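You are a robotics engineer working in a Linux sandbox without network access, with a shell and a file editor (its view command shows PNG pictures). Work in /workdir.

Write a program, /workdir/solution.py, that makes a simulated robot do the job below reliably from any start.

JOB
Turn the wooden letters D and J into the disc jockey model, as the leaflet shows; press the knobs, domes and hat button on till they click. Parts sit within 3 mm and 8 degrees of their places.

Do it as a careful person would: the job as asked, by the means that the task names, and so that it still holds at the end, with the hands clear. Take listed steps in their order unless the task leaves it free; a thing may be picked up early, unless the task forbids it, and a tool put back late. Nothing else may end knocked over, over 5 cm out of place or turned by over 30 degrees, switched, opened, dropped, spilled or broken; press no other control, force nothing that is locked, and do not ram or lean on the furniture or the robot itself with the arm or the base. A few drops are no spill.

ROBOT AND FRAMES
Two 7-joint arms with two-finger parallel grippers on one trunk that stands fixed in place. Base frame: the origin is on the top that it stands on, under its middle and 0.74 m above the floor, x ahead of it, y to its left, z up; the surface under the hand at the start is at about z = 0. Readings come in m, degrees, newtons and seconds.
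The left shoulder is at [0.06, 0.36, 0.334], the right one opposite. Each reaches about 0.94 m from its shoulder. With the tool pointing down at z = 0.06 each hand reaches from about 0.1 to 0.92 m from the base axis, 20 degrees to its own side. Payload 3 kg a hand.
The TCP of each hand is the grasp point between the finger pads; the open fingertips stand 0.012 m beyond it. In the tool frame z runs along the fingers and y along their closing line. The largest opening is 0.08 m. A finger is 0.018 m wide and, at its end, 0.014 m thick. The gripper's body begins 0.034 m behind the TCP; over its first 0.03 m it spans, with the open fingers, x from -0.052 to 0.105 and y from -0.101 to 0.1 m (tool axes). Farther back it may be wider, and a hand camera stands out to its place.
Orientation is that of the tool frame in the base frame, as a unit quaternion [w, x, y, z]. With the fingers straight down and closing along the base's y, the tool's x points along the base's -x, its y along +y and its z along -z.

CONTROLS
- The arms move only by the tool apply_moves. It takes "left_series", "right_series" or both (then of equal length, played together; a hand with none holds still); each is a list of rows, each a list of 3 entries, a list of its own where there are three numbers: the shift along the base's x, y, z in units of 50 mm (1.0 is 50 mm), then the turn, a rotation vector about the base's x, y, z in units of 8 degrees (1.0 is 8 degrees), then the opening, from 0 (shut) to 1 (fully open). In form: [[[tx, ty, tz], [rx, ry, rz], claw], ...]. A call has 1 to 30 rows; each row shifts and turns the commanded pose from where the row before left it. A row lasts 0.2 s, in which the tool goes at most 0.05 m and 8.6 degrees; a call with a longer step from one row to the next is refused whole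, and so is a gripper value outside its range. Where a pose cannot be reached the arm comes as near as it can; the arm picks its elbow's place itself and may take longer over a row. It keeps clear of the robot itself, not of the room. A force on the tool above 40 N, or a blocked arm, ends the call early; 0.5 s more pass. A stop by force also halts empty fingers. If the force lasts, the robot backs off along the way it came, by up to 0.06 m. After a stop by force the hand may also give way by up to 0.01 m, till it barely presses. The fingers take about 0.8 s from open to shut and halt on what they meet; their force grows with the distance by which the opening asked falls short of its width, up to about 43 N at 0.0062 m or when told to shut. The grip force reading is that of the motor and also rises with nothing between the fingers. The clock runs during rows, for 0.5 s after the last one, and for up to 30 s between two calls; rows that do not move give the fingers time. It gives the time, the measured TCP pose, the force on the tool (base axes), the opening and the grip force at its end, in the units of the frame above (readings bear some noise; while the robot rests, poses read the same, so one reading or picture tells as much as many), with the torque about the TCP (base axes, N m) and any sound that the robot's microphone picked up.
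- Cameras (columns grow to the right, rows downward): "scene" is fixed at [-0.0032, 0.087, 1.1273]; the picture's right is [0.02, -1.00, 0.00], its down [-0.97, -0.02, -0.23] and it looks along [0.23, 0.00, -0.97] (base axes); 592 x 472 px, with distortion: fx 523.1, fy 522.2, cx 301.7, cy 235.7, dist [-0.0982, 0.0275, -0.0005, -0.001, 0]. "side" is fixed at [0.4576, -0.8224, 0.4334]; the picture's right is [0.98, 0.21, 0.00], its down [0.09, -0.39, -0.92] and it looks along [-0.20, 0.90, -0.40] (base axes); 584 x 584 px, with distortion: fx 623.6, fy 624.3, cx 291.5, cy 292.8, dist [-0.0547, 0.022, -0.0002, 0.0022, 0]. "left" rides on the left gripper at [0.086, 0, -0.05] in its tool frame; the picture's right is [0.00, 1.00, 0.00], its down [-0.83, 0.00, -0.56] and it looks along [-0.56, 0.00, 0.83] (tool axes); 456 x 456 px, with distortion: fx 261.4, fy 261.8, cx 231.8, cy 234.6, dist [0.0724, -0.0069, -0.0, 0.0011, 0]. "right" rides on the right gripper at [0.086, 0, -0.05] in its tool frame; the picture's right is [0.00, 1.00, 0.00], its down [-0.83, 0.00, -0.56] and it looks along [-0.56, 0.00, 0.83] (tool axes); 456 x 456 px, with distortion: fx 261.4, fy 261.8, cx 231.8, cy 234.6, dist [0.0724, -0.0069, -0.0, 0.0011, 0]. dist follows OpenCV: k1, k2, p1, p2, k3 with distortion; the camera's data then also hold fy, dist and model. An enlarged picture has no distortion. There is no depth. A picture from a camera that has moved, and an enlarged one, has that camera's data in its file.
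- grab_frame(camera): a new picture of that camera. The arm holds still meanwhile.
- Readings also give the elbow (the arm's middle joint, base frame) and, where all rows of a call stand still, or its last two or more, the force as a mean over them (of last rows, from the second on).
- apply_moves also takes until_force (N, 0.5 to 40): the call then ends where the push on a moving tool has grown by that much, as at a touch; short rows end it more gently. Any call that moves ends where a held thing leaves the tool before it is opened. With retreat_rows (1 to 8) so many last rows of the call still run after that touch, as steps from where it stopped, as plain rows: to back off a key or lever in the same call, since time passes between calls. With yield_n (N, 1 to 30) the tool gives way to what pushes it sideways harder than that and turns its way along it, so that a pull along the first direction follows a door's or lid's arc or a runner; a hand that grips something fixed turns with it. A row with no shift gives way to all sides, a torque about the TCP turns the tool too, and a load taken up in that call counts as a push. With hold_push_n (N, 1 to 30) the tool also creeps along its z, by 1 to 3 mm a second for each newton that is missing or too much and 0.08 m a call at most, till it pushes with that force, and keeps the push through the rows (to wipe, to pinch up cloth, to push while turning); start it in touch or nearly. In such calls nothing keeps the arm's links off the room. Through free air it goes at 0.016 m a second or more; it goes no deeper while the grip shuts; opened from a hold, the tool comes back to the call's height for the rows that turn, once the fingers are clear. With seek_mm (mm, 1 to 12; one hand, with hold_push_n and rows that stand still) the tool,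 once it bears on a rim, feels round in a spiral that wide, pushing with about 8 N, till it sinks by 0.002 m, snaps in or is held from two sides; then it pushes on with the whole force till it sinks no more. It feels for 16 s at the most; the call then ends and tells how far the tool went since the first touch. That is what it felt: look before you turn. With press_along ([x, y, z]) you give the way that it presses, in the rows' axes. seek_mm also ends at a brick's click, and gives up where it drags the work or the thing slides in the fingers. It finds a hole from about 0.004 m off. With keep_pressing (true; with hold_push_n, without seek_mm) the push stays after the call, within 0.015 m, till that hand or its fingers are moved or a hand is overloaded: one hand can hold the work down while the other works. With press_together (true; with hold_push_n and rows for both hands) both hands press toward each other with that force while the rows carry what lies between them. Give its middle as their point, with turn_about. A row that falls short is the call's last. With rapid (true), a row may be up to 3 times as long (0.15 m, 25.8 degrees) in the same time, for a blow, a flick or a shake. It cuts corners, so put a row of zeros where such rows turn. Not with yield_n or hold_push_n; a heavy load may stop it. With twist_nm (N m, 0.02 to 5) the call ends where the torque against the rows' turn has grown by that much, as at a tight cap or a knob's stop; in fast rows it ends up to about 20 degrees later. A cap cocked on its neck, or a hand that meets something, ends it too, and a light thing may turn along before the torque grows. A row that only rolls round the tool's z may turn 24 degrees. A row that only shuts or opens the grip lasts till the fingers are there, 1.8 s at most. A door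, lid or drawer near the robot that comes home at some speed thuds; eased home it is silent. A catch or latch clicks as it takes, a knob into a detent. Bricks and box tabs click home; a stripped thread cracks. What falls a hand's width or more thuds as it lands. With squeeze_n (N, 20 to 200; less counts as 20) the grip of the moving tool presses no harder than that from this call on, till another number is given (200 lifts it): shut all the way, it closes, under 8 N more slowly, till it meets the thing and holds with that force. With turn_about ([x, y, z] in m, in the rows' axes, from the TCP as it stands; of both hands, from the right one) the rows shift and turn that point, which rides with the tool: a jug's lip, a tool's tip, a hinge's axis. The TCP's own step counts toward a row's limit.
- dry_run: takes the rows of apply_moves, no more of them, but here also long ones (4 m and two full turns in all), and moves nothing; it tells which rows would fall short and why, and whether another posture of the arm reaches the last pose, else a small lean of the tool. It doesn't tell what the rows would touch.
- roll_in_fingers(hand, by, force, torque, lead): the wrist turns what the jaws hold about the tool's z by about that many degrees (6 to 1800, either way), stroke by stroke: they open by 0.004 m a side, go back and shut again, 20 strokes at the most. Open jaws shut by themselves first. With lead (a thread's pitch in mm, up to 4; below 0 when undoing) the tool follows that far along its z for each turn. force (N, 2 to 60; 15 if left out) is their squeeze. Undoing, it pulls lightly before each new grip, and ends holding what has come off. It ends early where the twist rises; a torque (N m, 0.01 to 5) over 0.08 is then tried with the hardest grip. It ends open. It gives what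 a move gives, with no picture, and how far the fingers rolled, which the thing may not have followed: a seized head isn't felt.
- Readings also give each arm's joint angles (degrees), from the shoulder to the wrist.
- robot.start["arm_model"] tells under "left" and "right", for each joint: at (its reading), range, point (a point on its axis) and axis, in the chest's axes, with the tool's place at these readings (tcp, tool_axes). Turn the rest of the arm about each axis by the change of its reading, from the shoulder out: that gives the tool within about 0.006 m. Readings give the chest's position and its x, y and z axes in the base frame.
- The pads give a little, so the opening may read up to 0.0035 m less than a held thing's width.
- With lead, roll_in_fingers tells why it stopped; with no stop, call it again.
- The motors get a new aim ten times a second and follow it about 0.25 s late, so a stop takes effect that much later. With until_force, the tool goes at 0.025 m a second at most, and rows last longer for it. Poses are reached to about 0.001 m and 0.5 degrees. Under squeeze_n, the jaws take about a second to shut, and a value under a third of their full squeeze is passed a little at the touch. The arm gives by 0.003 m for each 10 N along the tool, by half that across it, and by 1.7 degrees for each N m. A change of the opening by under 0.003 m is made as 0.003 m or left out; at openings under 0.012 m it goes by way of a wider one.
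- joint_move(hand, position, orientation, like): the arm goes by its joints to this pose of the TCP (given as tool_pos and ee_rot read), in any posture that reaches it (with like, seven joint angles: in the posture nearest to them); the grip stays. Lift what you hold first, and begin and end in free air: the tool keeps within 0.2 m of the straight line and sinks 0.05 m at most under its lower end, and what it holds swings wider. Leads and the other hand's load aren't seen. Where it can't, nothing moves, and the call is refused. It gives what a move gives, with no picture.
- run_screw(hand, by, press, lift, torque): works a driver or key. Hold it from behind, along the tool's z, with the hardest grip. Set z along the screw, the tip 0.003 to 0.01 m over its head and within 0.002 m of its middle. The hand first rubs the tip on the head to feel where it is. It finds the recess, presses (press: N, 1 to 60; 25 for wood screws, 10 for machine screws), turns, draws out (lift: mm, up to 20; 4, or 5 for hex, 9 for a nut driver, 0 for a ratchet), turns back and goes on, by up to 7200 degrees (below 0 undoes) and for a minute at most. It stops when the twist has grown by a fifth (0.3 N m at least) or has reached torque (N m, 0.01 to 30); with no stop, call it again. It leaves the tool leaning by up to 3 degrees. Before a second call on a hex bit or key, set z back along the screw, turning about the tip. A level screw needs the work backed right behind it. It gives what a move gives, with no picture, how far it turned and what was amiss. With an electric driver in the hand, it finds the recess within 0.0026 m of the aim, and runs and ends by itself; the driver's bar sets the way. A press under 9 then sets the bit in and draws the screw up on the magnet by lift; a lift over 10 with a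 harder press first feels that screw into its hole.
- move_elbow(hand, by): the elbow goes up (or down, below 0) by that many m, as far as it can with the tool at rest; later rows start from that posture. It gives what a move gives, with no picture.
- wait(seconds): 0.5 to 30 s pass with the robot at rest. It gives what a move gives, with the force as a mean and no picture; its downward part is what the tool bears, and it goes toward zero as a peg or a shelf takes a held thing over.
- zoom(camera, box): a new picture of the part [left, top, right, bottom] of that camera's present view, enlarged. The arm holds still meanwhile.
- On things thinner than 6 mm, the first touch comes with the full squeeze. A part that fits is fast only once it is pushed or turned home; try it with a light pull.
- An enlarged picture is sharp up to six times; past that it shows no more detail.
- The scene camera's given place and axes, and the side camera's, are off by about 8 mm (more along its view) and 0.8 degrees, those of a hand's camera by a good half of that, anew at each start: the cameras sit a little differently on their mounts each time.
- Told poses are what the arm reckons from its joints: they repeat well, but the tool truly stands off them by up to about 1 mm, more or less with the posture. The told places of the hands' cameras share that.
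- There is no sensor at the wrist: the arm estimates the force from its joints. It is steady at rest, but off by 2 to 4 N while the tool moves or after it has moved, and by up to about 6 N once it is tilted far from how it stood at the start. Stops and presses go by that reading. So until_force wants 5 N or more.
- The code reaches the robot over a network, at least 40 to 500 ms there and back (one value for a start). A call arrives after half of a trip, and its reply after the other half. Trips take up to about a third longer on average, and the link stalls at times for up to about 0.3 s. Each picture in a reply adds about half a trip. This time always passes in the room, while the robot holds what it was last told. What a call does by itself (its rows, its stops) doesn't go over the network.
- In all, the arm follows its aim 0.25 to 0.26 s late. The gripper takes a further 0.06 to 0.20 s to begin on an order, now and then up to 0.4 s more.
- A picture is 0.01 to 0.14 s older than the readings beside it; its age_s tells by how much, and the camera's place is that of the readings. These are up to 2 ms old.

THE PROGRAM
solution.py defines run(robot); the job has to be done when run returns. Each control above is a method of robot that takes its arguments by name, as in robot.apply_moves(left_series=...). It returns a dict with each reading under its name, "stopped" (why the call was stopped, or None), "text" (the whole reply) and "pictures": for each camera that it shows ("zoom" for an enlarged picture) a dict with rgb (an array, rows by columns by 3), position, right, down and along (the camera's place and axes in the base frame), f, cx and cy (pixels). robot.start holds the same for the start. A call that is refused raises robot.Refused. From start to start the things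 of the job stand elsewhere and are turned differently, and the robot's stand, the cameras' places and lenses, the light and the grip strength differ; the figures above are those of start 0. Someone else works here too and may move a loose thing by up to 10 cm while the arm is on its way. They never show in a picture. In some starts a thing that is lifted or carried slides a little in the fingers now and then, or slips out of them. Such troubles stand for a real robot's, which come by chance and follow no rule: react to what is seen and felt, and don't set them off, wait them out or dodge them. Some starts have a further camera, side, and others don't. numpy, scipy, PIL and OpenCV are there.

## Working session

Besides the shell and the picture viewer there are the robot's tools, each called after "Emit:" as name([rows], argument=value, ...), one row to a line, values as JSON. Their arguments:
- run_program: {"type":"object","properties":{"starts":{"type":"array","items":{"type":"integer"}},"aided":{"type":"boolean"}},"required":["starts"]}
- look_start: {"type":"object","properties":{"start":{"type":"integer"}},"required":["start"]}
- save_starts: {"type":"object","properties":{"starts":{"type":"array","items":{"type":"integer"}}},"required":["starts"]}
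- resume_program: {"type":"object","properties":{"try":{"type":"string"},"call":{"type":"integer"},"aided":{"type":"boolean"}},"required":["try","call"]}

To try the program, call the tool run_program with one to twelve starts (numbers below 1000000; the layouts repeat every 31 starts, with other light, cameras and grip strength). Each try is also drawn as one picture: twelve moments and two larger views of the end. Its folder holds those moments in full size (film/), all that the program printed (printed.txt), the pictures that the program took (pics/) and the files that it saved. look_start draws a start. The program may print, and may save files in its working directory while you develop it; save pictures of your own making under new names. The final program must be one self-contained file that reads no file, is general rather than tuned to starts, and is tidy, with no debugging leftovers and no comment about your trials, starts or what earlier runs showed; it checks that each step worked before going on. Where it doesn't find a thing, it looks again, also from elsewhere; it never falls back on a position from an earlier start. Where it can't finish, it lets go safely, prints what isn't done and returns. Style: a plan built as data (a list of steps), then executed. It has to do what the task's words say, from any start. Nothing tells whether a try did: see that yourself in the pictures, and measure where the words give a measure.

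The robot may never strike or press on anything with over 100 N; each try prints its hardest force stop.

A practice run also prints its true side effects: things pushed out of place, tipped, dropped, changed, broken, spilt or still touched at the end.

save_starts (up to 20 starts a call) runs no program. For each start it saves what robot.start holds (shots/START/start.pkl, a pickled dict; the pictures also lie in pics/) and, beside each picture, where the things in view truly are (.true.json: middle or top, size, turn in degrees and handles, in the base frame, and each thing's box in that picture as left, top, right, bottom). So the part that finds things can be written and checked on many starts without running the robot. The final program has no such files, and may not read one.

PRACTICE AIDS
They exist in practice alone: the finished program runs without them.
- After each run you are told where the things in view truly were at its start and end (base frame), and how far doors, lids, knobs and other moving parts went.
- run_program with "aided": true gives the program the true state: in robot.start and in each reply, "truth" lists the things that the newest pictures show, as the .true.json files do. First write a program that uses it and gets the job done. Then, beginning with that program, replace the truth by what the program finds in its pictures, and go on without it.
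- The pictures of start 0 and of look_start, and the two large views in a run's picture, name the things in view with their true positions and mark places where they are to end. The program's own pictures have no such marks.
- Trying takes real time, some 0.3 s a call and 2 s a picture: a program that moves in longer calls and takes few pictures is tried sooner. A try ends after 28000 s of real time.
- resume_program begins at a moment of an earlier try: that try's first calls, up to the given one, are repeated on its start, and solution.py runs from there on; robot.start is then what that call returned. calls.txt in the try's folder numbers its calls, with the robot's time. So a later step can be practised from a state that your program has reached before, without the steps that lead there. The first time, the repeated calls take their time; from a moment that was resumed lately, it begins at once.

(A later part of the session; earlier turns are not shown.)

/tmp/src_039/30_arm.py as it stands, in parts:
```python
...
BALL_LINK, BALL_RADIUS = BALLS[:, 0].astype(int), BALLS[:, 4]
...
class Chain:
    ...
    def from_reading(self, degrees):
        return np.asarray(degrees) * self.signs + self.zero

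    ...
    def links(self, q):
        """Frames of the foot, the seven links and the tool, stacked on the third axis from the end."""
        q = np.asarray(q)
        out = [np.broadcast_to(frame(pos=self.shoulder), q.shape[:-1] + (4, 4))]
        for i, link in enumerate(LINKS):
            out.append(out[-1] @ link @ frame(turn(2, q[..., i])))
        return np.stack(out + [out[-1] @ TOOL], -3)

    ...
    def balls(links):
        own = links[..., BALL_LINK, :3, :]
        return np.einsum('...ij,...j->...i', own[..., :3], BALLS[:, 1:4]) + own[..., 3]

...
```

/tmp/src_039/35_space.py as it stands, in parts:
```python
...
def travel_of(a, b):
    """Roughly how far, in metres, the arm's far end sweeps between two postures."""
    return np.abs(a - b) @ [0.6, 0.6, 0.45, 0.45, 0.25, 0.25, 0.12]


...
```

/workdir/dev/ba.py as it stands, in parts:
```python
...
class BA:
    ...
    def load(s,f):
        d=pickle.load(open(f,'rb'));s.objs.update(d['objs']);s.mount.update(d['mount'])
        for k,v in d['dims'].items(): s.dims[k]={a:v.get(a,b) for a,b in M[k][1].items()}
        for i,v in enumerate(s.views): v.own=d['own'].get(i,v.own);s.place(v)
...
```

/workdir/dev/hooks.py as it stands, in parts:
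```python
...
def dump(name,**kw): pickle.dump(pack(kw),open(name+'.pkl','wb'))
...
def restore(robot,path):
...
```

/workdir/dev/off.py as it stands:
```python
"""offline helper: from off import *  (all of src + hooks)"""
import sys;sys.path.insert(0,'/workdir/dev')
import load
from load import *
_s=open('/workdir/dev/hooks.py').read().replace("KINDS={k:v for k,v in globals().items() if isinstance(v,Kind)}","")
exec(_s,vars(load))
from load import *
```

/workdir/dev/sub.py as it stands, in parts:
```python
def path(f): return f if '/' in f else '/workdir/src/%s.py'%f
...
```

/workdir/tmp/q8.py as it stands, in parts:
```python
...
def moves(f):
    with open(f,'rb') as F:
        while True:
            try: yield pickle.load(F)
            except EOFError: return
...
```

```bash
cd /workdir; ls runs/039_start267 runs/039_start267/film; grep -n "105\|blocked\|outside" runs/039_start267/log.txt | head -20; grep -n "^52[0-9] \|^51[89] " runs/039_start267/calls.txt | cut -c1-400
```

```text
runs/039_start267:
calls.txt
cp_s0.pkl
cp_s1.pkl
cp_s10.pkl
cp_s11.pkl
cp_s12.pkl
cp_s13.pkl
cp_s14.pkl
cp_s15.pkl
cp_s16.pkl
cp_s17.pkl
cp_s18.pkl
cp_s19.pkl
cp_s2.pkl
cp_s3.pkl
cp_s4.pkl
cp_s5.pkl
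cp_s6.pkl
cp_s7.pkl
cp_s8.pkl
cp_s9.pkl
cp_stock.pkl
film
film.png
log.txt
moves.pkl
ov
pics
printed.txt
solution.py
start.pkl

runs/039_start267/film:
00_0s.png
01_50s.png
02_120s.png
03_229s.png
04_363s.png
05_558s.png
06_846s.png
07_1048s.png
08_1297s.png
09_1597s.png
10_1965s.png
11_2312s.png
1:[  74| 105|   8|59]    stage STAGE(328,-190,14.5)y22 share 0.58
137:[ 655|1050| 127|332]    load [-0.54 -0.02  0.71] mm [ 0.1 -0.8  0. ] deg firm 0.95 slid 0.97 got 0.95 of 54
138:[ 655|1050| 127|332]    watch [0.09 0.9  0.75] mm [-0.2 -0.3  0.2] deg share 0.92 last 0.94 of 179 sd [0.18 0.19 0.24]
226:[1058|1805| 197|524]    stopped left stopped (left hand): the arm was blocked (upper arm on something outside); the commanded pose is now the measured one [0.2   0.003 0.739] [-0.1 -0.2 -0.8] [-1.21 -0.58 -0.14 -1.75  0.41  1.61 -0.91]
227:[1058|1805| 197|524] TROUBLE raised arm Setback('the left arm was stopped on its way: stopped (left hand): the arm was blocked (upper arm on something outside); the commanded pose is now the measured one') 
228:[1058|1805| 197|524] == raised arm 1
229:[1058|1805| 197|524] review [0.2   0.003 0.   ]
238:[1105|1860| 200|550]    load [-0.04  0.36 -1.12] mm [-0.5 -0.1  0.9] deg firm 0.96 slid 0.99 got 0.96 of 117
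239:[1105|1860| 200|550]    watch [ 0.16  0.16 -0.29] mm [0.  0.2 0.2] deg share 0.97 last 0.97 of 407 sd [0.22 0.28 0.31]
242:[1112|1872| 200|554]    push 9 False [ 1.03  0.18 -0.85] mm [-0.1  0.6  0.1] deg [-0.8  1.7  7.2] ['hardest press of base, trunk or arm so far: 105 N', 'stops so far: 1']
247:[1141|1907| 202|570]    push 9 True [1.17 0.84 0.46] mm [0.1 0.2 0. ] deg [0.6 0.2 1.9] ['hardest press of base, trunk or arm so far: 105 N', 'stops so far: 1']
262:[1187|1973| 205|598]    push 9 True [0.53 0.35 0.85] mm [-0.2  0.2  0.1] deg [ 0.2  0.9 -0.8] ['hardest press of base, trunk or arm so far: 105 N', 'stops so far: 1']
277:[1251|2077| 213|629]    push 9 True [-0.1  -0.22 -0.38] mm [ 0.  -0.  -0.2] deg [-1.4  0.  -0.3] ['hardest press of base, trunk or arm so far: 105 N', 'stops so far: 1']
306:[1363|2404| 224|683]    push 9 True [-0.17  0.31  0.18] mm [-0.1 -0.2  0.1] deg [ 0.2 -2.8  1.4] ['hardest press of base, trunk or arm so far: 105 N', 'stops so far: 1']
321:[1407|2469| 228|710]    push 9 True [1.31 0.18 0.98] mm [ 0.1 -0.2  0.1] deg [-1.5  0.2  0.9] ['heard: snap', 'hardest press of base, trunk or arm so far: 105 N', 'stops so far: 1']
347:[1529|2626| 247|764]    push 9 True [-0.15 -0.4   8.93] mm [ 0.3  0.  -0.2] deg [-0.2 -1.1 -0.1] ['hardest press of base, trunk or arm so far: 105 N', 'stops so far: 1']
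349:[1539|2688| 247|767]    push 9 True [-0.1   0.1   0.73] mm [0. 0. 0.] deg [-1.6 -0.9  0.8] ['hardest press of base, trunk or arm so far: 105 N', 'stops so far: 1']
368:[1649|2854| 261|815]    nudged [ 10.43 -39.29   0.58] mm [ 0.2 -0.1  0. ] deg [-1.6  0.7  0.5] ['hardest press of base, trunk or arm so far: 105 N', 'stops so far: 1']
385:[1736|2991| 274|852]    nudged [-0.37 37.49  0.54] mm [ 0.  -0.  -0.4] deg [ 0.8 -1.1 -0.3] ['hardest press of base, trunk or arm so far: 105 N', 'stops so far: 1']
414:[1878|3180| 301|912]    nudged [ 0.3  36.3  -0.36] mm [0.3 0.2 0.2] deg [ 1.5 -4.1 -0.1] ['hardest press of base, trunk or arm so far: 105 N', 'stops so far: 1']
518:518 1044.8 s apply_moves
519:519 1046.6 s apply_moves
520:520 1047.8 s apply_moves
521:521 1048.2 s zoom
522:522 1051.8 s apply_moves
523:523 1054.7 s joint_move
524:524 1058.5 s joint_move
525:525 1059.7 s joint_move
526:526 1061.7 s joint_move
527:527 1063.9 s joint_move
528:528 1064.4 s zoom
529:529 1069.4 s joint_move
```

```bash
cd /workdir; sed -n 215,230p runs/039_start267/log.txt | cut -c1-300; cat dev/hooks.py; python - <<'E'
import pickle,numpy as np
d=open('runs/039_start267/moves.pkl','rb')
out=[]
try:
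    while True: out.append(pickle.load(d))
except EOFError: pass
print(len(out), type(out[0]), out[0] if len(out)>1 else out[0][:2])
E
```

```text
[1014|1722| 193|499]    load [ 0.32 -1.01 -0.55] mm [-0.3  0.6 -1.2] deg firm 0.99 slid 0.99 got 0.99 of 93
[1014|1722| 193|499]    watch [0.39 0.61 0.37] mm [ 0.  -0.1 -0. ] deg share 0.96 last 0.99 of 145 sd [0.18 0.19 0.19]
[1019|1732| 194|501]    push 9 False [-0.12 -0.46 -3.76] mm [0.3 0.1 0.4] deg [-1.  -0.9  1.3] []
[1026|1754| 194|506]    verify reaching arm [0.41 0.73 0.94] mm [ 4.4  1.5 -0.4] deg views 1 share 0.91 of 110 colour 0.99 rival 0.21
[1026|1754| 194|506] == reaching arm 2
[1032|1763| 194|511]    watch [ 0.04 -0.25  0.13] mm [-0.   0.1 -0.3] deg share 0.97 last 0.97 of 274 sd [0.43 0.32 0.46]
[1035|1766| 194|513]    watch [ 0.1  -0.23  0.15] mm [-0.1  0.2 -0.3] deg share 0.99 last 0.99 of 274 sd [0.31 0.23 0.34]
[1040|1774| 194|515]    push 9 False [-0.27 -1.06 -0.28] mm [-0.  -0.1 -0.1] deg [0.2 0.3 5.6] []
[1048|1792| 195|521]    verify reaching arm [-0.19 -0.02  1.04] mm [ 3.6  1.4 -0.1] deg views 1 share 0.99 of 152 colour 0.98 rival 0.42
[1048|1792| 195|521] == raised arm 0
[1048|1797| 196|521] take RAISED_(469,-339,26.2)y83^20 right cost 1.36 w 10 lean 18 2 
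[1058|1805| 197|524]    stopped left stopped (left hand): the arm was blocked (upper arm on something outside); the commanded pose is now the measured one [0.2   0.003 0.739] [-0.1 -0.2 -0.8] [-1.21 -0.58 -0.14 -1.75  0.41  1.61 -0.91]
[1058|1805| 197|524] TROUBLE raised arm Setback('the left arm was stopped on its way: stopped (left hand): the arm was blocked (upper arm on something outside); the commanded pose is now the measured one') 
[1058|1805| 197|524] == raised arm 1
[1058|1805| 197|524] review [0.2   0.003 0.   ]
[1073|1824| 199|532] take RAISED_(469,-339,26.2)y83^20 left cost 1.21 w 10 lean 18 2 


# ---- development hooks
import pickle,time,os,types,traceback
np.set_printoptions(suppress=True,linewidth=200,precision=3)
KINDS={k:v for k,v in globals().items() if isinstance(v,Kind)}
KNAME={v:k for k,v in KINDS.items()}
def pack(o):
    if isinstance(o,View): return dict(_='view',raw=o.raw,focal=o.focal,middle=o.middle,told=o.told,riders=pack(o.riders),balls=o.balls,cam=id(o.camera),corr=o.camera.correction,cov=o.camera.covariance,gain=o.camera.gain)
    if isinstance(o,Body): return dict(_='body',kind=KNAME[o.kind],pose=o.pose,step=o.step and o.step.name)
    if isinstance(o,Kind): return dict(_='kind',kind=KNAME[o])
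    if isinstance(o,(list,tuple)): return [pack(x) for x in o]
    if isinstance(o,dict): return {k:pack(x) for k,x in o.items()}
    return o
def unbody(o):
    if isinstance(o,list): return [unbody(x) for x in o]
    return o and Body(KINDS[o['kind']],o['pose'],next((s for s in PLAN if s.name==o.get('step')),None))
def dump(name,**kw): pickle.dump(pack(kw),open(name+'.pkl','wb'))
T0=time.time();CALLS=[0];CELL=[]
LOG=[None]
def say(*a):
    if LOG[0] is None: LOG[0]=open('log.txt','a') if '/runs/' in os.getcwd() else __import__('sys').stdout
    print('[%4.0f|%4.0f|%4.0f|%d]'%(CELL[0].reply['time'],time.time()-T0,time.process_time(),CALLS[0]),*a,flush=True,file=LOG[0])
def desc(b):
    R=b.pose[:3,:3];return '%s(%.0f,%.0f,%.1f)y%.0f%s'%(KNAME[b.kind][:7],*(b.centre/MM),np.arctan2(R[1,0],R[0,0])/DEG,'' if R[2,2]>.999 else '^%.0f'%(np.arccos(R[2,2])/DEG))
def diff(a,b,axes=np.eye(3)):
    return '%s mm %s deg'%(((b[:3,3]-a[:3,3])@axes/MM).round(2),(vector_of(b[:3,:3]@a[:3,:3].T)@axes/DEG).round(1))
_init=Cell.__init__
def init(self,robot): _init(self,robot);CELL[:]=[self]
Cell.__init__=init
_call=Cell.call
def call(self,name,**kw):
    def note(ok):
        if name=='joint_move': pickle.dump(dict(kw,ok=ok,before=before,after={h.side:h.q for h in self.hands},opening={h.side:h.opening for h in self.hands},t=self.reply['time']),open('moves.pkl','ab'))
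    before={h.side:h.q for h in self.hands}
    try: r=_call(self,name,**kw)
    except self.robot.Refused as e: say('   refused',name,str(e)[:90]);note(False);raise
    note(True)
    CALLS[0]+=1;return r
Cell.call=call
def checkpoint(c,name):
    if not os.path.exists('start.pkl'): pickle.dump(c.start0 if hasattr(c,'start0') else c.robot.start,open('start.pkl','wb'))
    dump('cp_'+name,calls=CALLS[0],clicked=[s.name for s in c.pressed],reply={k:v for k,v in c.reply.items() if k!='pictures'},corner=c.corner,doubt=c.doubt,cloth=c.cloth,furniture=c.furniture,model=c.model,loose=c.loose,
         hands=[dict(cam=vars(h.camera),offsets=np.array(h.offsets),asked=h.asked_opening,parked=h.parked,drift=h.drift,load=h.load,width=h.load_width) for h in c.hands])
def restore(robot,path):
    d=pickle.load(open(path,'rb'));st=pickle.load(open(os.path.dirname(path)+'/start.pkl','rb'))
    c=Cell(types.SimpleNamespace(start=st));c.start0=st;CALLS[0]=d['calls']
    if robot: c.robot=robot
    c.reply=d['reply'];c.corner,c.doubt,c.cloth=d['corner'],d['doubt'],d['cloth'];c.furniture,c.model,c.loose=(unbody(d[k]) for k in ('furniture','model','loose'))
    c.pressed={s for s in PLAN if s.name in d["clicked"]}
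    for h,s in zip(c.hands,d['hands']):
        h.calibrated=True
        vars(h.camera).update(s['cam']);h.offsets=list(s['offsets']);h.asked_opening,h.parked,h.drift,h.load,h.load_width=s['asked'],s['parked'],s['drift'],unbody(s['load']),s['width']
    return c
KIT=[s.kind for s in PLAN]
KEPT=[0]
def keep(view,bodies,others):
    if '/runs/' not in os.getcwd(): return
    im=np.clip(view.rgb,0,255).astype('u1').copy()
    for b in bodies:
        e=visible_edges(view,b,[o for o in list(bodies)+list(others) if o is not b],300)
        for p in view.project(carry(b.pose,e.points(b.shape)))[0]: cv2.circle(im,tuple(np.round(p*8).astype(int)),7,(255,0,0) if b.kind is HEADPHONES else (0,255,255),-1,cv2.LINE_AA,3)
    os.makedirs('ov',exist_ok=True);KEPT[0]+=1
    cv2.imwrite('ov/%04d_%d.jpg'%(CALLS[0],KEPT[0]),im[...,::-1],[1,85])
    pickle.dump(pack(dict(view=view,bodies=list(bodies),others=list(others))),open('ov/%04d_%d.pkl'%(CALLS[0],KEPT[0]),'wb'))
def sounds(c): return [l for l in c.reply['text'].split('\n') if not l.startswith(('left','right','chest','time','stopped'))]
def resumed(robot):
    return RESUME and restore(robot,'/workdir/runs/%s/cp_%s.pkl'%RESUME)
RESUME=None
312 <class 'dict'> {'hand': 'right', 'position': [0.14554421412389654, -0.6800017635654472, 0.5337906269073147], 'orientation': [0.04152090570267546, 0.6079271426275084, 0.7922660771110234, -0.03186011151099247], 'like': [-75.0, -43.0, 0.0, 129.0, 0.0, 88.0, 0.0], 'ok': True, 'before': {'left': array([-0.40491639,  0.14835299, -0.08901179, -1.88670092,  0.01396263,
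        2.03505391, -0.5009095 ]), 'right': array([ 0.00698132, -0.30717795,  0.00523599, -2.47138622,  0.        ,
        2.16246294,  0.01396263])}, 'after': {'left': array([-0.40491639,  0.14835299, -0.08901179, -1.88670092,  0.01396263,
        2.03505391, -0.5009095 ]), 'right': array([-1.26710904, -0.75223691, -0.02792527, -2.25147474, -0.01745329,
        1.60395758,  0.01919862])}, 'opening': {'left': 0.0798, 'right': 0.0801}, 't': 21.8}
```

View /workdir/runs/039_start267/film.png

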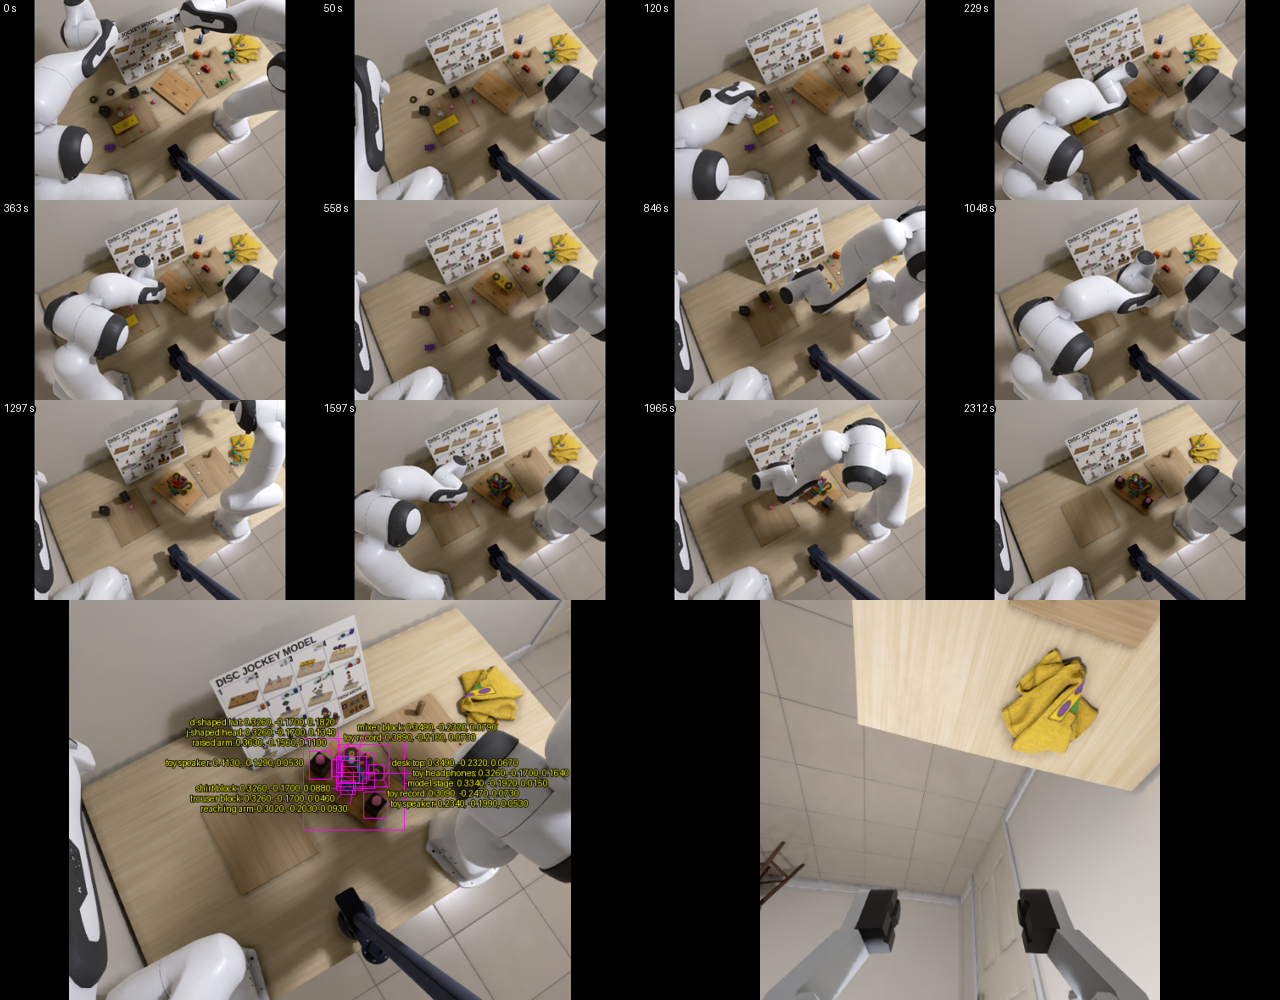

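```bash
cd /workdir; cat > tmp/b1.py <<'E'
import sys;sys.path.insert(0,'tmp')
from p1 import *
import pickle
c=restore(None,'runs/039_start267/cp_s11.pkl')
print('corner',c.corner,c.doubt)
d=open('runs/039_start267/moves.pkl','rb');out=[]
try:
    while True: out.append(pickle.load(d))
except EOFError: pass
h=[h for h in c.hands if h.side=='left'][0];ch=h.chain
for m in out:
    if 1045<m['t']<1066:
        like=ch.from_reading(m['like'])
        print(m['t'],m['hand'],m['ok'],'before',m['before'][m['hand']].round(2),'like',like.round(2),'after',m['after'][m['hand']].round(2))
        if m['hand']=='left':
            for nm,q in (('planned',np.linspace(m['before']['left'],like,9)),('got',np.linspace(m['before']['left'],m['after']['left'],9))):
                b=ch.balls(ch.links(q)); g=c.corner[1]-b[...,1]-BALL_RADIUS
                print('   ',nm,(g.min(1)*1000).round(0),g.argmin(1))
E
python tmp/b1.py; grep -n "def space" -A22 src/70_cell.py
```

```text
corner [0.724 0.528 0.   ] 0.012
1054.7 left True before [-0.92  0.37 -0.24 -2.05  0.13  2.41 -1.59] like [-0.41 -0.38 -0.23 -1.88 -0.22  1.97 -0.77] after [-0.4  -0.38 -0.23 -1.88 -0.22  1.97 -0.77]
    planned [62. 59. 55. 52. 49. 46. 43. 41. 39.] [8 8 8 8 8 8 8 8 8]
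    got [62. 59. 55. 52. 49. 46. 43. 41. 39.] [8 8 8 8 8 8 8 8 8]
1058.5 left True before [-0.4  -0.38 -0.23 -1.88 -0.22  1.97 -0.77] like [ 0.11 -1.12 -0.22 -1.71 -0.57  1.54  0.05] after [-1.21 -0.58 -0.14 -1.75  0.41  1.61 -0.91]
    planned [39. 37. 36. 35. 34. 33. 33. 33. 33.] [8 8 8 8 8 8 8 8 8]
    got [39. 42. 46. 41. 33. 23. 12.  2. -7.] [ 8  8  8 15 15 13 13 13 13]
1059.7 right True before [-1.26 -0.75 -0.03 -2.25 -0.02  1.6   0.02] like [ 1.31 -0.75  0.   -2.25  0.    1.61  0.  ] after [-1.26 -0.75 -0.03 -2.25 -0.02  1.6   0.02]
1061.7 left True before [-1.21 -0.58 -0.14 -1.75  0.41  1.61 -0.91] like [-0.81 -0.48 -0.15 -1.95  0.28  1.59 -0.71] after [-0.78 -0.48 -0.17 -1.95  0.26  1.6  -0.69]
    planned [-7. -3.  2.  7. 12. 17. 22. 27. 30.] [13 13 13 13 13 13 13 15 15]
    got [-7. -3.  2.  7. 12. 18. 23. 27. 31.] [13 13 13 13 13 13 15 15 15]
1063.9 left True before [-0.78 -0.48 -0.17 -1.95  0.26  1.6  -0.69] like [-1.2   0.14 -0.12 -2.09 -0.01  1.76 -1.16] after [-1.21  0.14 -0.12 -2.09 -0.01  1.76 -1.17]
    planned [31. 45. 54. 64. 67. 70. 74. 78. 81.] [15 12 12  8  8  8  8  8  8]
    got [31. 45. 54. 64. 67. 71. 74. 78. 81.] [15 12 12  8  8  8  8  8  8]
125:    def space(self, hand, other_q=None, more=(), without=()):
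126-        other = hand.other
127-        pose = other.pose if other_q is None else other.chain.tool(other_q)
128-        riding = other.riding_balls()
129-        balls = np.vstack([other.balls(other_q), np.c_[carry(pose, riding[:, :3]), riding[:, 3]]])
130-        balls[:len(BALLS), 3] += 0.015 * (BALL_LINK > 2)
131-        balls = np.vstack([balls] + [arm.chain.keep_out + [0, 0, 0, self.berth] for arm in self.hands])
132-        bodies = [body for body in self.bodies if body not in without] + list(more)
133-        return Space(bodies, self.cloth, self.corner - self.doubt, balls)
134-
135-    def floor_under(self, points):
136-        """The height of the table, a board or the stage under each point."""
137-        floor = np.zeros(points.shape[:-1])
138-        for body in self.furniture + self.model[:1]:
139-            corners = body.shape.corners[:8]
140-            over = box_distance(carry(inverse(body.pose), points)[..., :2], corners.min(0)[:2], corners.max(0)[:2]) < 0
141-            floor = np.maximum(floor, over * corners[:, 2].max())
142-        return floor
143-
144-    def on_holder(self, part):
145-        """Whether a part sits on one of the right board's pegs."""
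146-        pose = inverse(self.furniture[-1].pose) @ part.pose
147-        return pose[2, 2] > 0.95 and norm(HOLDERS[:, :2] * MM - pose[:2, 3]).min() < 9 * MM
```

```bash
cd /workdir; cat > tmp/b2.py <<'E'
import sys;sys.path.insert(0,'tmp')
from p1 import *
import pickle,glob
c=restore(None,'runs/039_start267/cp_s11.pkl')
H={h.side:h for h in c.hands}
rows=[]
for f in sorted(glob.glob('runs/03[3-9]_start*/moves.pkl')):
    d=open(f,'rb')
    try:
        while True:
            m=pickle.load(d);ch=H[m['hand']].chain
            rows.append((f[5:-10],m['t'],m['hand'],m['ok'],m['before'][m['hand']],ch.from_reading(m['like']),m['after'][m['hand']],m['before']['left' if m['hand']=='right' else 'right']))
    except EOFError: pass
pickle.dump(rows,open('tmp/allmoves.pkl','wb'))
ok=[r for r in rows if r[3]]
dev=np.array([travel_of(r[5],r[6]) for r in ok])
print(len(rows),len(ok),np.percentile(dev,[50,90,99,99.9]))
for lim in (.1,.2,.3,.45,.6,1): print(lim,(dev>lim).sum())
for i in np.argsort(-dev)[:45]:
    r=ok[i];print(r[0],r[1],r[2][0],'%.2f'%dev[i],'B',r[4].round(2),'L',r[5].round(2),'A',r[6].round(2))
E
python tmp/b2.py
```

```text
18326 17410 [0.027 0.082 0.238 0.972]
0.1 1170
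0.2 260
0.3 109
0.45 60
0.6 37
1 15
036_start101 1319.5 r 2.78 B [ 2.4  -0.68 -1.   -2.12 -0.12  1.08  0.93] L [ 2.38 -1.58 -0.94 -1.7  -0.01  1.11  0.46] A [ 0.65  0.09 -0.58 -1.54  0.78  0.5  -0.88]
036_start45 601.0 r 1.92 B [-0.23 -0.4   0.08 -2.07  0.58  1.88  0.23] L [-0.2  -1.17 -0.29 -2.    0.6   1.54  0.16] A [-1.89 -0.84 -0.06 -1.87  1.47  0.48 -0.39]
038_start225 376.0 l 1.83 B [-0.93 -0.56  0.19 -2.21 -0.16  1.37 -0.3 ] L [-1.03 -1.44  0.43 -2.26 -0.45  1.21  0.32] A [ 0.48 -0.9   0.13 -2.08 -0.66  0.43  1.47]
036_start33 1191.5 l 1.61 B [-0.66 -0.81  0.04 -1.96  0.37  1.7   0.05] L [-1.21 -1.33  0.06 -1.8   0.31  1.62  0.16] A [ 0.18 -1.04  0.31 -1.74 -0.84  1.31  1.04]
033_start51 79.1 l 1.61 B [-0.85 -0.83 -0.61 -2.45  0.15  1.41 -0.87] L [-1.12 -1.39 -0.31 -2.18  0.38  0.97  0.14] A [-2.6  -1.02 -0.07 -2.02  0.33  0.43 -1.27]
033_start44 648.8 l 1.58 B [ 0.59  0.01 -0.04 -2.63  0.02  2.38  0.03] L [-1.34 -0.08  0.68 -2.68  0.17  2.34  0.12] A [ 0.5   0.   -0.11 -2.64  0.04  2.38  0.03]
039_start267 1058.5 l 1.55 B [-0.4  -0.38 -0.23 -1.88 -0.22  1.97 -0.77] L [ 0.11 -1.12 -0.22 -1.71 -0.57  1.54  0.05] A [-1.21 -0.58 -0.14 -1.75  0.41  1.61 -0.91]
039_start250 1760.1 l 1.50 B [-1.26  0.88  0.3  -1.32  0.35  2.4  -1.32] L [-1.    0.16 -0.06 -2.17  0.27  1.85  3.51] A [-1.16  0.67  0.22 -1.73  0.29  2.85 -0.72]
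036_start106 971.7 l 1.43 B [-0.33 -0.13 -0.33 -1.56 -0.11  1.89  0.27] L [ 0.07 -0.99 -0.04 -1.45 -0.7   1.53 -0.41] A [ 1.27 -0.87  0.25 -1.39 -1.79  0.78 -0.19]
038_start205 719.8 r 1.39 B [-0.29 -0.13 -0.01 -2.83 -0.23  1.93 -0.14] L [ 1.79 -0.19 -0.86 -2.66 -0.8   1.86 -0.43] A [ 0.3  -0.14 -0.22 -2.78 -0.4   1.91 -0.23]
039_start268 751.8 l 1.28 B [-2.08 -0.71 -0.51 -2.68 -0.08  1.42  0.4 ] L [-1.87 -1.39  0.61 -2.58 -0.26  1.54  0.92] A [-0.97 -0.98  0.21 -2.5  -0.67  1.14  1.57]
037_start50 667.6 r 1.18 B [-0.32 -0.14  0.02 -2.83 -0.23  1.93 -0.14] L [ 1.73 -0.18 -0.8  -2.66 -0.78  1.87 -0.45] A [ 0.46 -0.14 -0.27 -2.76 -0.44  1.9  -0.26]
039_start268 201.9 l 1.12 B [ 1.04 -0.75  0.   -2.25  0.    1.6  -0.  ] L [ 0.62 -1.26 -0.33 -2.05 -0.09  1.87  0.47] A [-0.32 -1.   -0.23 -2.    0.7   1.63 -0.14]
039_start250 520.4 l 1.08 B [ 0.09  0.01  0.55 -2.71 -0.36  2.52  2.58] L [ 1.11  0.01 -0.47 -2.71 -0.34  2.52  2.56] A [ 0.09  0.01  0.55 -2.71 -0.36  2.52  2.58]
037_start52 590.9 l 1.04 B [-0.04  0.03  0.12 -2.58  0.09  2.37  0.22] L [-1.48 -0.01  0.62 -2.61  0.08  2.34  0.13] A [-0.5  -0.01 -0.36 -2.61  0.07  2.34  0.14]
036_start105 1283.7 l 0.99 B [-0.85  0.01 -0.46 -2.76  0.02  2.77  1.94] L [-1.78  0.01  0.47 -2.76 -0.01  2.77  1.97] A [-0.85  0.01 -0.46 -2.77  0.02  2.78  1.95]
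033_start44 1441.7 l 0.99 B [-0.39  0.18 -0.76 -1.84  0.89  2.34 -0.77] L [-0.43 -1.08 -0.21 -2.15  0.9   2.84  0.07] A [-1.24 -0.98 -0.05 -2.09  1.59  2.26 -0.17]
036_start105 1286.7 l 0.98 B [-0.85  0.01 -0.46 -2.77  0.02  2.78  1.95] L [-2.13  0.01  0.82 -2.76 -0.03  2.77  1.98] A [-1.21  0.01 -0.09 -2.77  0.01  2.78  1.95]
033_start70 489.7 l 0.97 B [-0.44  0.24  0.76 -2.74  0.63  3.65  0.76] L [ 0.7   0.02 -0.55 -2.83  2.44  3.56 -0.8 ] A [-0.19  0.01  0.36 -2.84  2.41  3.57 -0.75]
036_start34 368.4 l 0.89 B [-0.2   0.01 -0.75 -2.72  0.01  2.74  0.51] L [-1.42  0.01  0.46 -2.72 -0.03  2.74  0.54] A [-0.58  0.01 -0.38 -2.72 -0.01  2.74  0.52]
039_start268 1516.0 l 0.81 B [ 0.13 -0.73 -0.13 -2.73  1.6   2.2   0.9 ] L [-0.66 -1.6   0.88 -2.99  2.21  2.45  1.23] A [-0.31 -1.22  0.6  -2.88  2.36  2.85  0.7 ]
039_start258 975.5 l 0.76 B [-0.02 -0.02 -0.25 -2.22 -0.14  1.68 -0.21] L [-1.22 -0.01  0.   -2.09  0.18  1.59  0.31] A [-0.5  -0.01 -0.71 -2.1   0.17  1.59  0.31]
037_start52 449.9 l 0.75 B [ 0.43  0.16 -0.15 -2.42  0.06  2.34 -0.38] L [-0.33 -0.04  0.01 -2.56  0.03  2.39  0.13] A [ 0.37  0.14 -0.18 -2.43  0.07  2.34 -0.32]
036_start45 747.5 l 0.74 B [-0.24 -0.43 -0.08 -2.71 -0.17  2.06  0.89] L [-0.51 -0.37 -0.64 -2.71  0.12  2.23 -1.85] A [-0.47 -0.59 -0.3  -2.95 -0.21  2.54 -0.43]
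038_start231 209.3 l 0.70 B [ 0.07 -0.32 -0.18 -2.13 -0.29  1.93  0.81] L [ 0.37 -1.01  0.36 -2.   -0.18  1.73  0.04] A [ 0.95 -0.86  0.2  -1.97 -0.58  1.57  0.37]
036_start45 16067.9 r 0.69 B [ 0.78 -0.28 -0.   -2.11 -0.01  2.42  1.02] L [-0.17 -0.91  0.5  -2.03  0.3   1.84  0.15] A [ 0.38 -0.75  0.26 -2.04 -0.12  1.87  0.48]
038_start213 1342.5 r 0.68 B [ 0.43 -0.39 -0.21 -1.2   0.4   1.68  0.68] L [-0.11 -1.24 -0.33 -1.77  0.41  1.47  0.43] A [-0.62 -1.05 -0.42 -1.72  0.78  1.22  0.13]
039_start265 514.1 l 0.67 B [ 0.24 -0.08  0.02 -2.73  0.31  2.03  1.07] L [ 1.71  0.01 -0.23 -2.7   0.14  2.19  0.11] A [ 1.07  0.01  0.4  -2.7   0.13  2.19  0.12]
039_start250 1621.7 r 0.67 B [ 0.67 -0.27  0.29 -1.99 -0.25  1.97 -1.69] L [ 0.4  -0.98  0.39 -2.17 -0.26  1.87 -0.29] A [ 0.92 -0.85  0.18 -2.14 -0.62  1.71  0.  ]
036_start45 16375.5 r 0.65 B [ 0.57  0.02  0.25 -1.22 -0.59  2.15 -1.72] L [ 0.22 -1.01  0.19 -1.53 -0.45  2.1  -0.25] A [ 0.73 -0.9   0.26 -1.48 -1.    1.85 -0.01]
038_start217 464.6 l 0.65 B [-0.53 -0.51  0.12 -2.36  0.42  1.4  -0.26] L [-0.33 -1.4   0.4  -2.53  1.14  0.96 -0.28] A [ 0.17 -1.23  0.3  -2.57  0.96  1.36 -0.06]
033_start43 1060.7 l 0.64 B [ 1.87 -1.41 -0.45 -0.86  0.1   1.43 -0.19] L [ 1.53 -1.15 -0.77 -1.32 -0.03  1.49 -0.16] A [ 1.23 -0.84 -1.02 -1.31  0.43  1.42 -0.43]
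033_start70 1480.8 l 0.64 B [ 1.5  -0.01 -0.2  -2.63 -1.05  2.19  2.49] L [-0.36 -0.01  0.34 -2.52 -0.05  1.72  3.09] A [ 0.25 -0.01 -0.27 -2.52 -0.06  1.72  3.1 ]
037_start56 368.2 r 0.63 B [ 0.27 -0.08  0.45 -1.73 -0.42  1.7  -1.62] L [-0.37 -0.9   0.6  -1.81 -0.39  1.42 -0.08] A [ 0.11 -0.68  0.49 -1.78 -0.67  1.24  0.17]
036_start105 1279.4 l 0.62 B [-0.97  0.05 -0.32 -2.66 -0.04  2.58 -1.57] L [-1.43  0.01  0.12 -2.76 -0.    2.77  1.97] A [-0.85  0.01 -0.46 -2.76  0.02  2.77  1.95]
037_start52 592.7 l 0.60 B [-0.5  -0.01 -0.36 -2.61  0.07  2.34  0.14] L [ 0.07 -0.01 -0.93 -2.61  0.06  2.34  0.15] A [-0.5  -0.01 -0.36 -2.61  0.07  2.34  0.14]
036_start45 20837.1 r 0.60 B [ 1.22  1.01 -0.34 -0.85 -0.11  1.51 -2.95] L [ 0.99  0.57 -0.12 -0.29 -0.38  1.08 -3.06] A [ 0.84  0.37  0.2  -0.65 -0.53  1.21 -2.95]
036_start45 2436.5 l 0.60 B [ 0.17 -0.04 -0.19 -2.27  0.14  1.95  3.24] L [-0.55 -0.02  0.2  -2.5   1.    2.28  3.19] A [ 0.01 -0.02 -0.36 -2.5   0.99  2.29  3.2 ]
039_start250 517.5 l 0.59 B [-0.31 -0.02  0.17 -2.55 -0.25  2.18  1.12] L [ 0.64  0.01 -0.01 -2.71 -0.35  2.52  2.57] A [ 0.09  0.01  0.55 -2.71 -0.36  2.52  2.58]
033_start70 1638.4 l 0.59 B [-0.02 -0.61  0.46 -2.78  1.82  2.71  0.28] L [-1.2  -1.24  1.51 -2.83  1.15  1.82 -1.37] A [-1.27 -0.87  1.4  -2.57  0.85  1.75 -0.91]
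037_start60 1098.7 r 0.58 B [ 0.79 -0.08 -0.26 -2.42 -0.02  2.34  0.8 ] L [ 1.51  0.01 -0.56 -2.27  0.03  2.27  1.21] A [ 0.96  0.   -0.01 -2.28  0.03  2.27  1.21]
036_start46 1563.7 r 0.56 B [-0.07 -0.52  0.05 -2.31 -1.04  2.52  0.79] L [-0.11 -0.92  0.33 -1.77  0.03  1.62 -0.21] A [ 0.39 -0.81  0.22 -1.75 -0.33  1.57  0.07]
039_start253 422.8 l 0.56 B [ 0.29 -0.11  0.05 -2.75 -0.18  1.94 -0.04] L [-1.25 -0.    0.16 -2.53  0.32  1.79  0.26] A [-0.73  0.   -0.37 -2.53  0.32  1.79  0.26]
033_start62 382.2 l 0.56 B [-0.02  0.02 -0.08 -2.71 -0.04  2.23 -0.17] L [ 0.99  0.01 -0.12 -2.75  0.14  1.98  0.07] A [ 0.46  0.01  0.41 -2.75  0.13  1.98  0.08]
037_start54 1016.2 l 0.55 B [-0.09 -0.43 -0.04 -1.88 -0.14  1.64  0.7 ] L [-0.26 -0.88 -0.5  -1.74 -0.45  1.53  0.8 ] A [-0.71 -0.73 -0.39 -1.76 -0.13  1.62  0.56]
```

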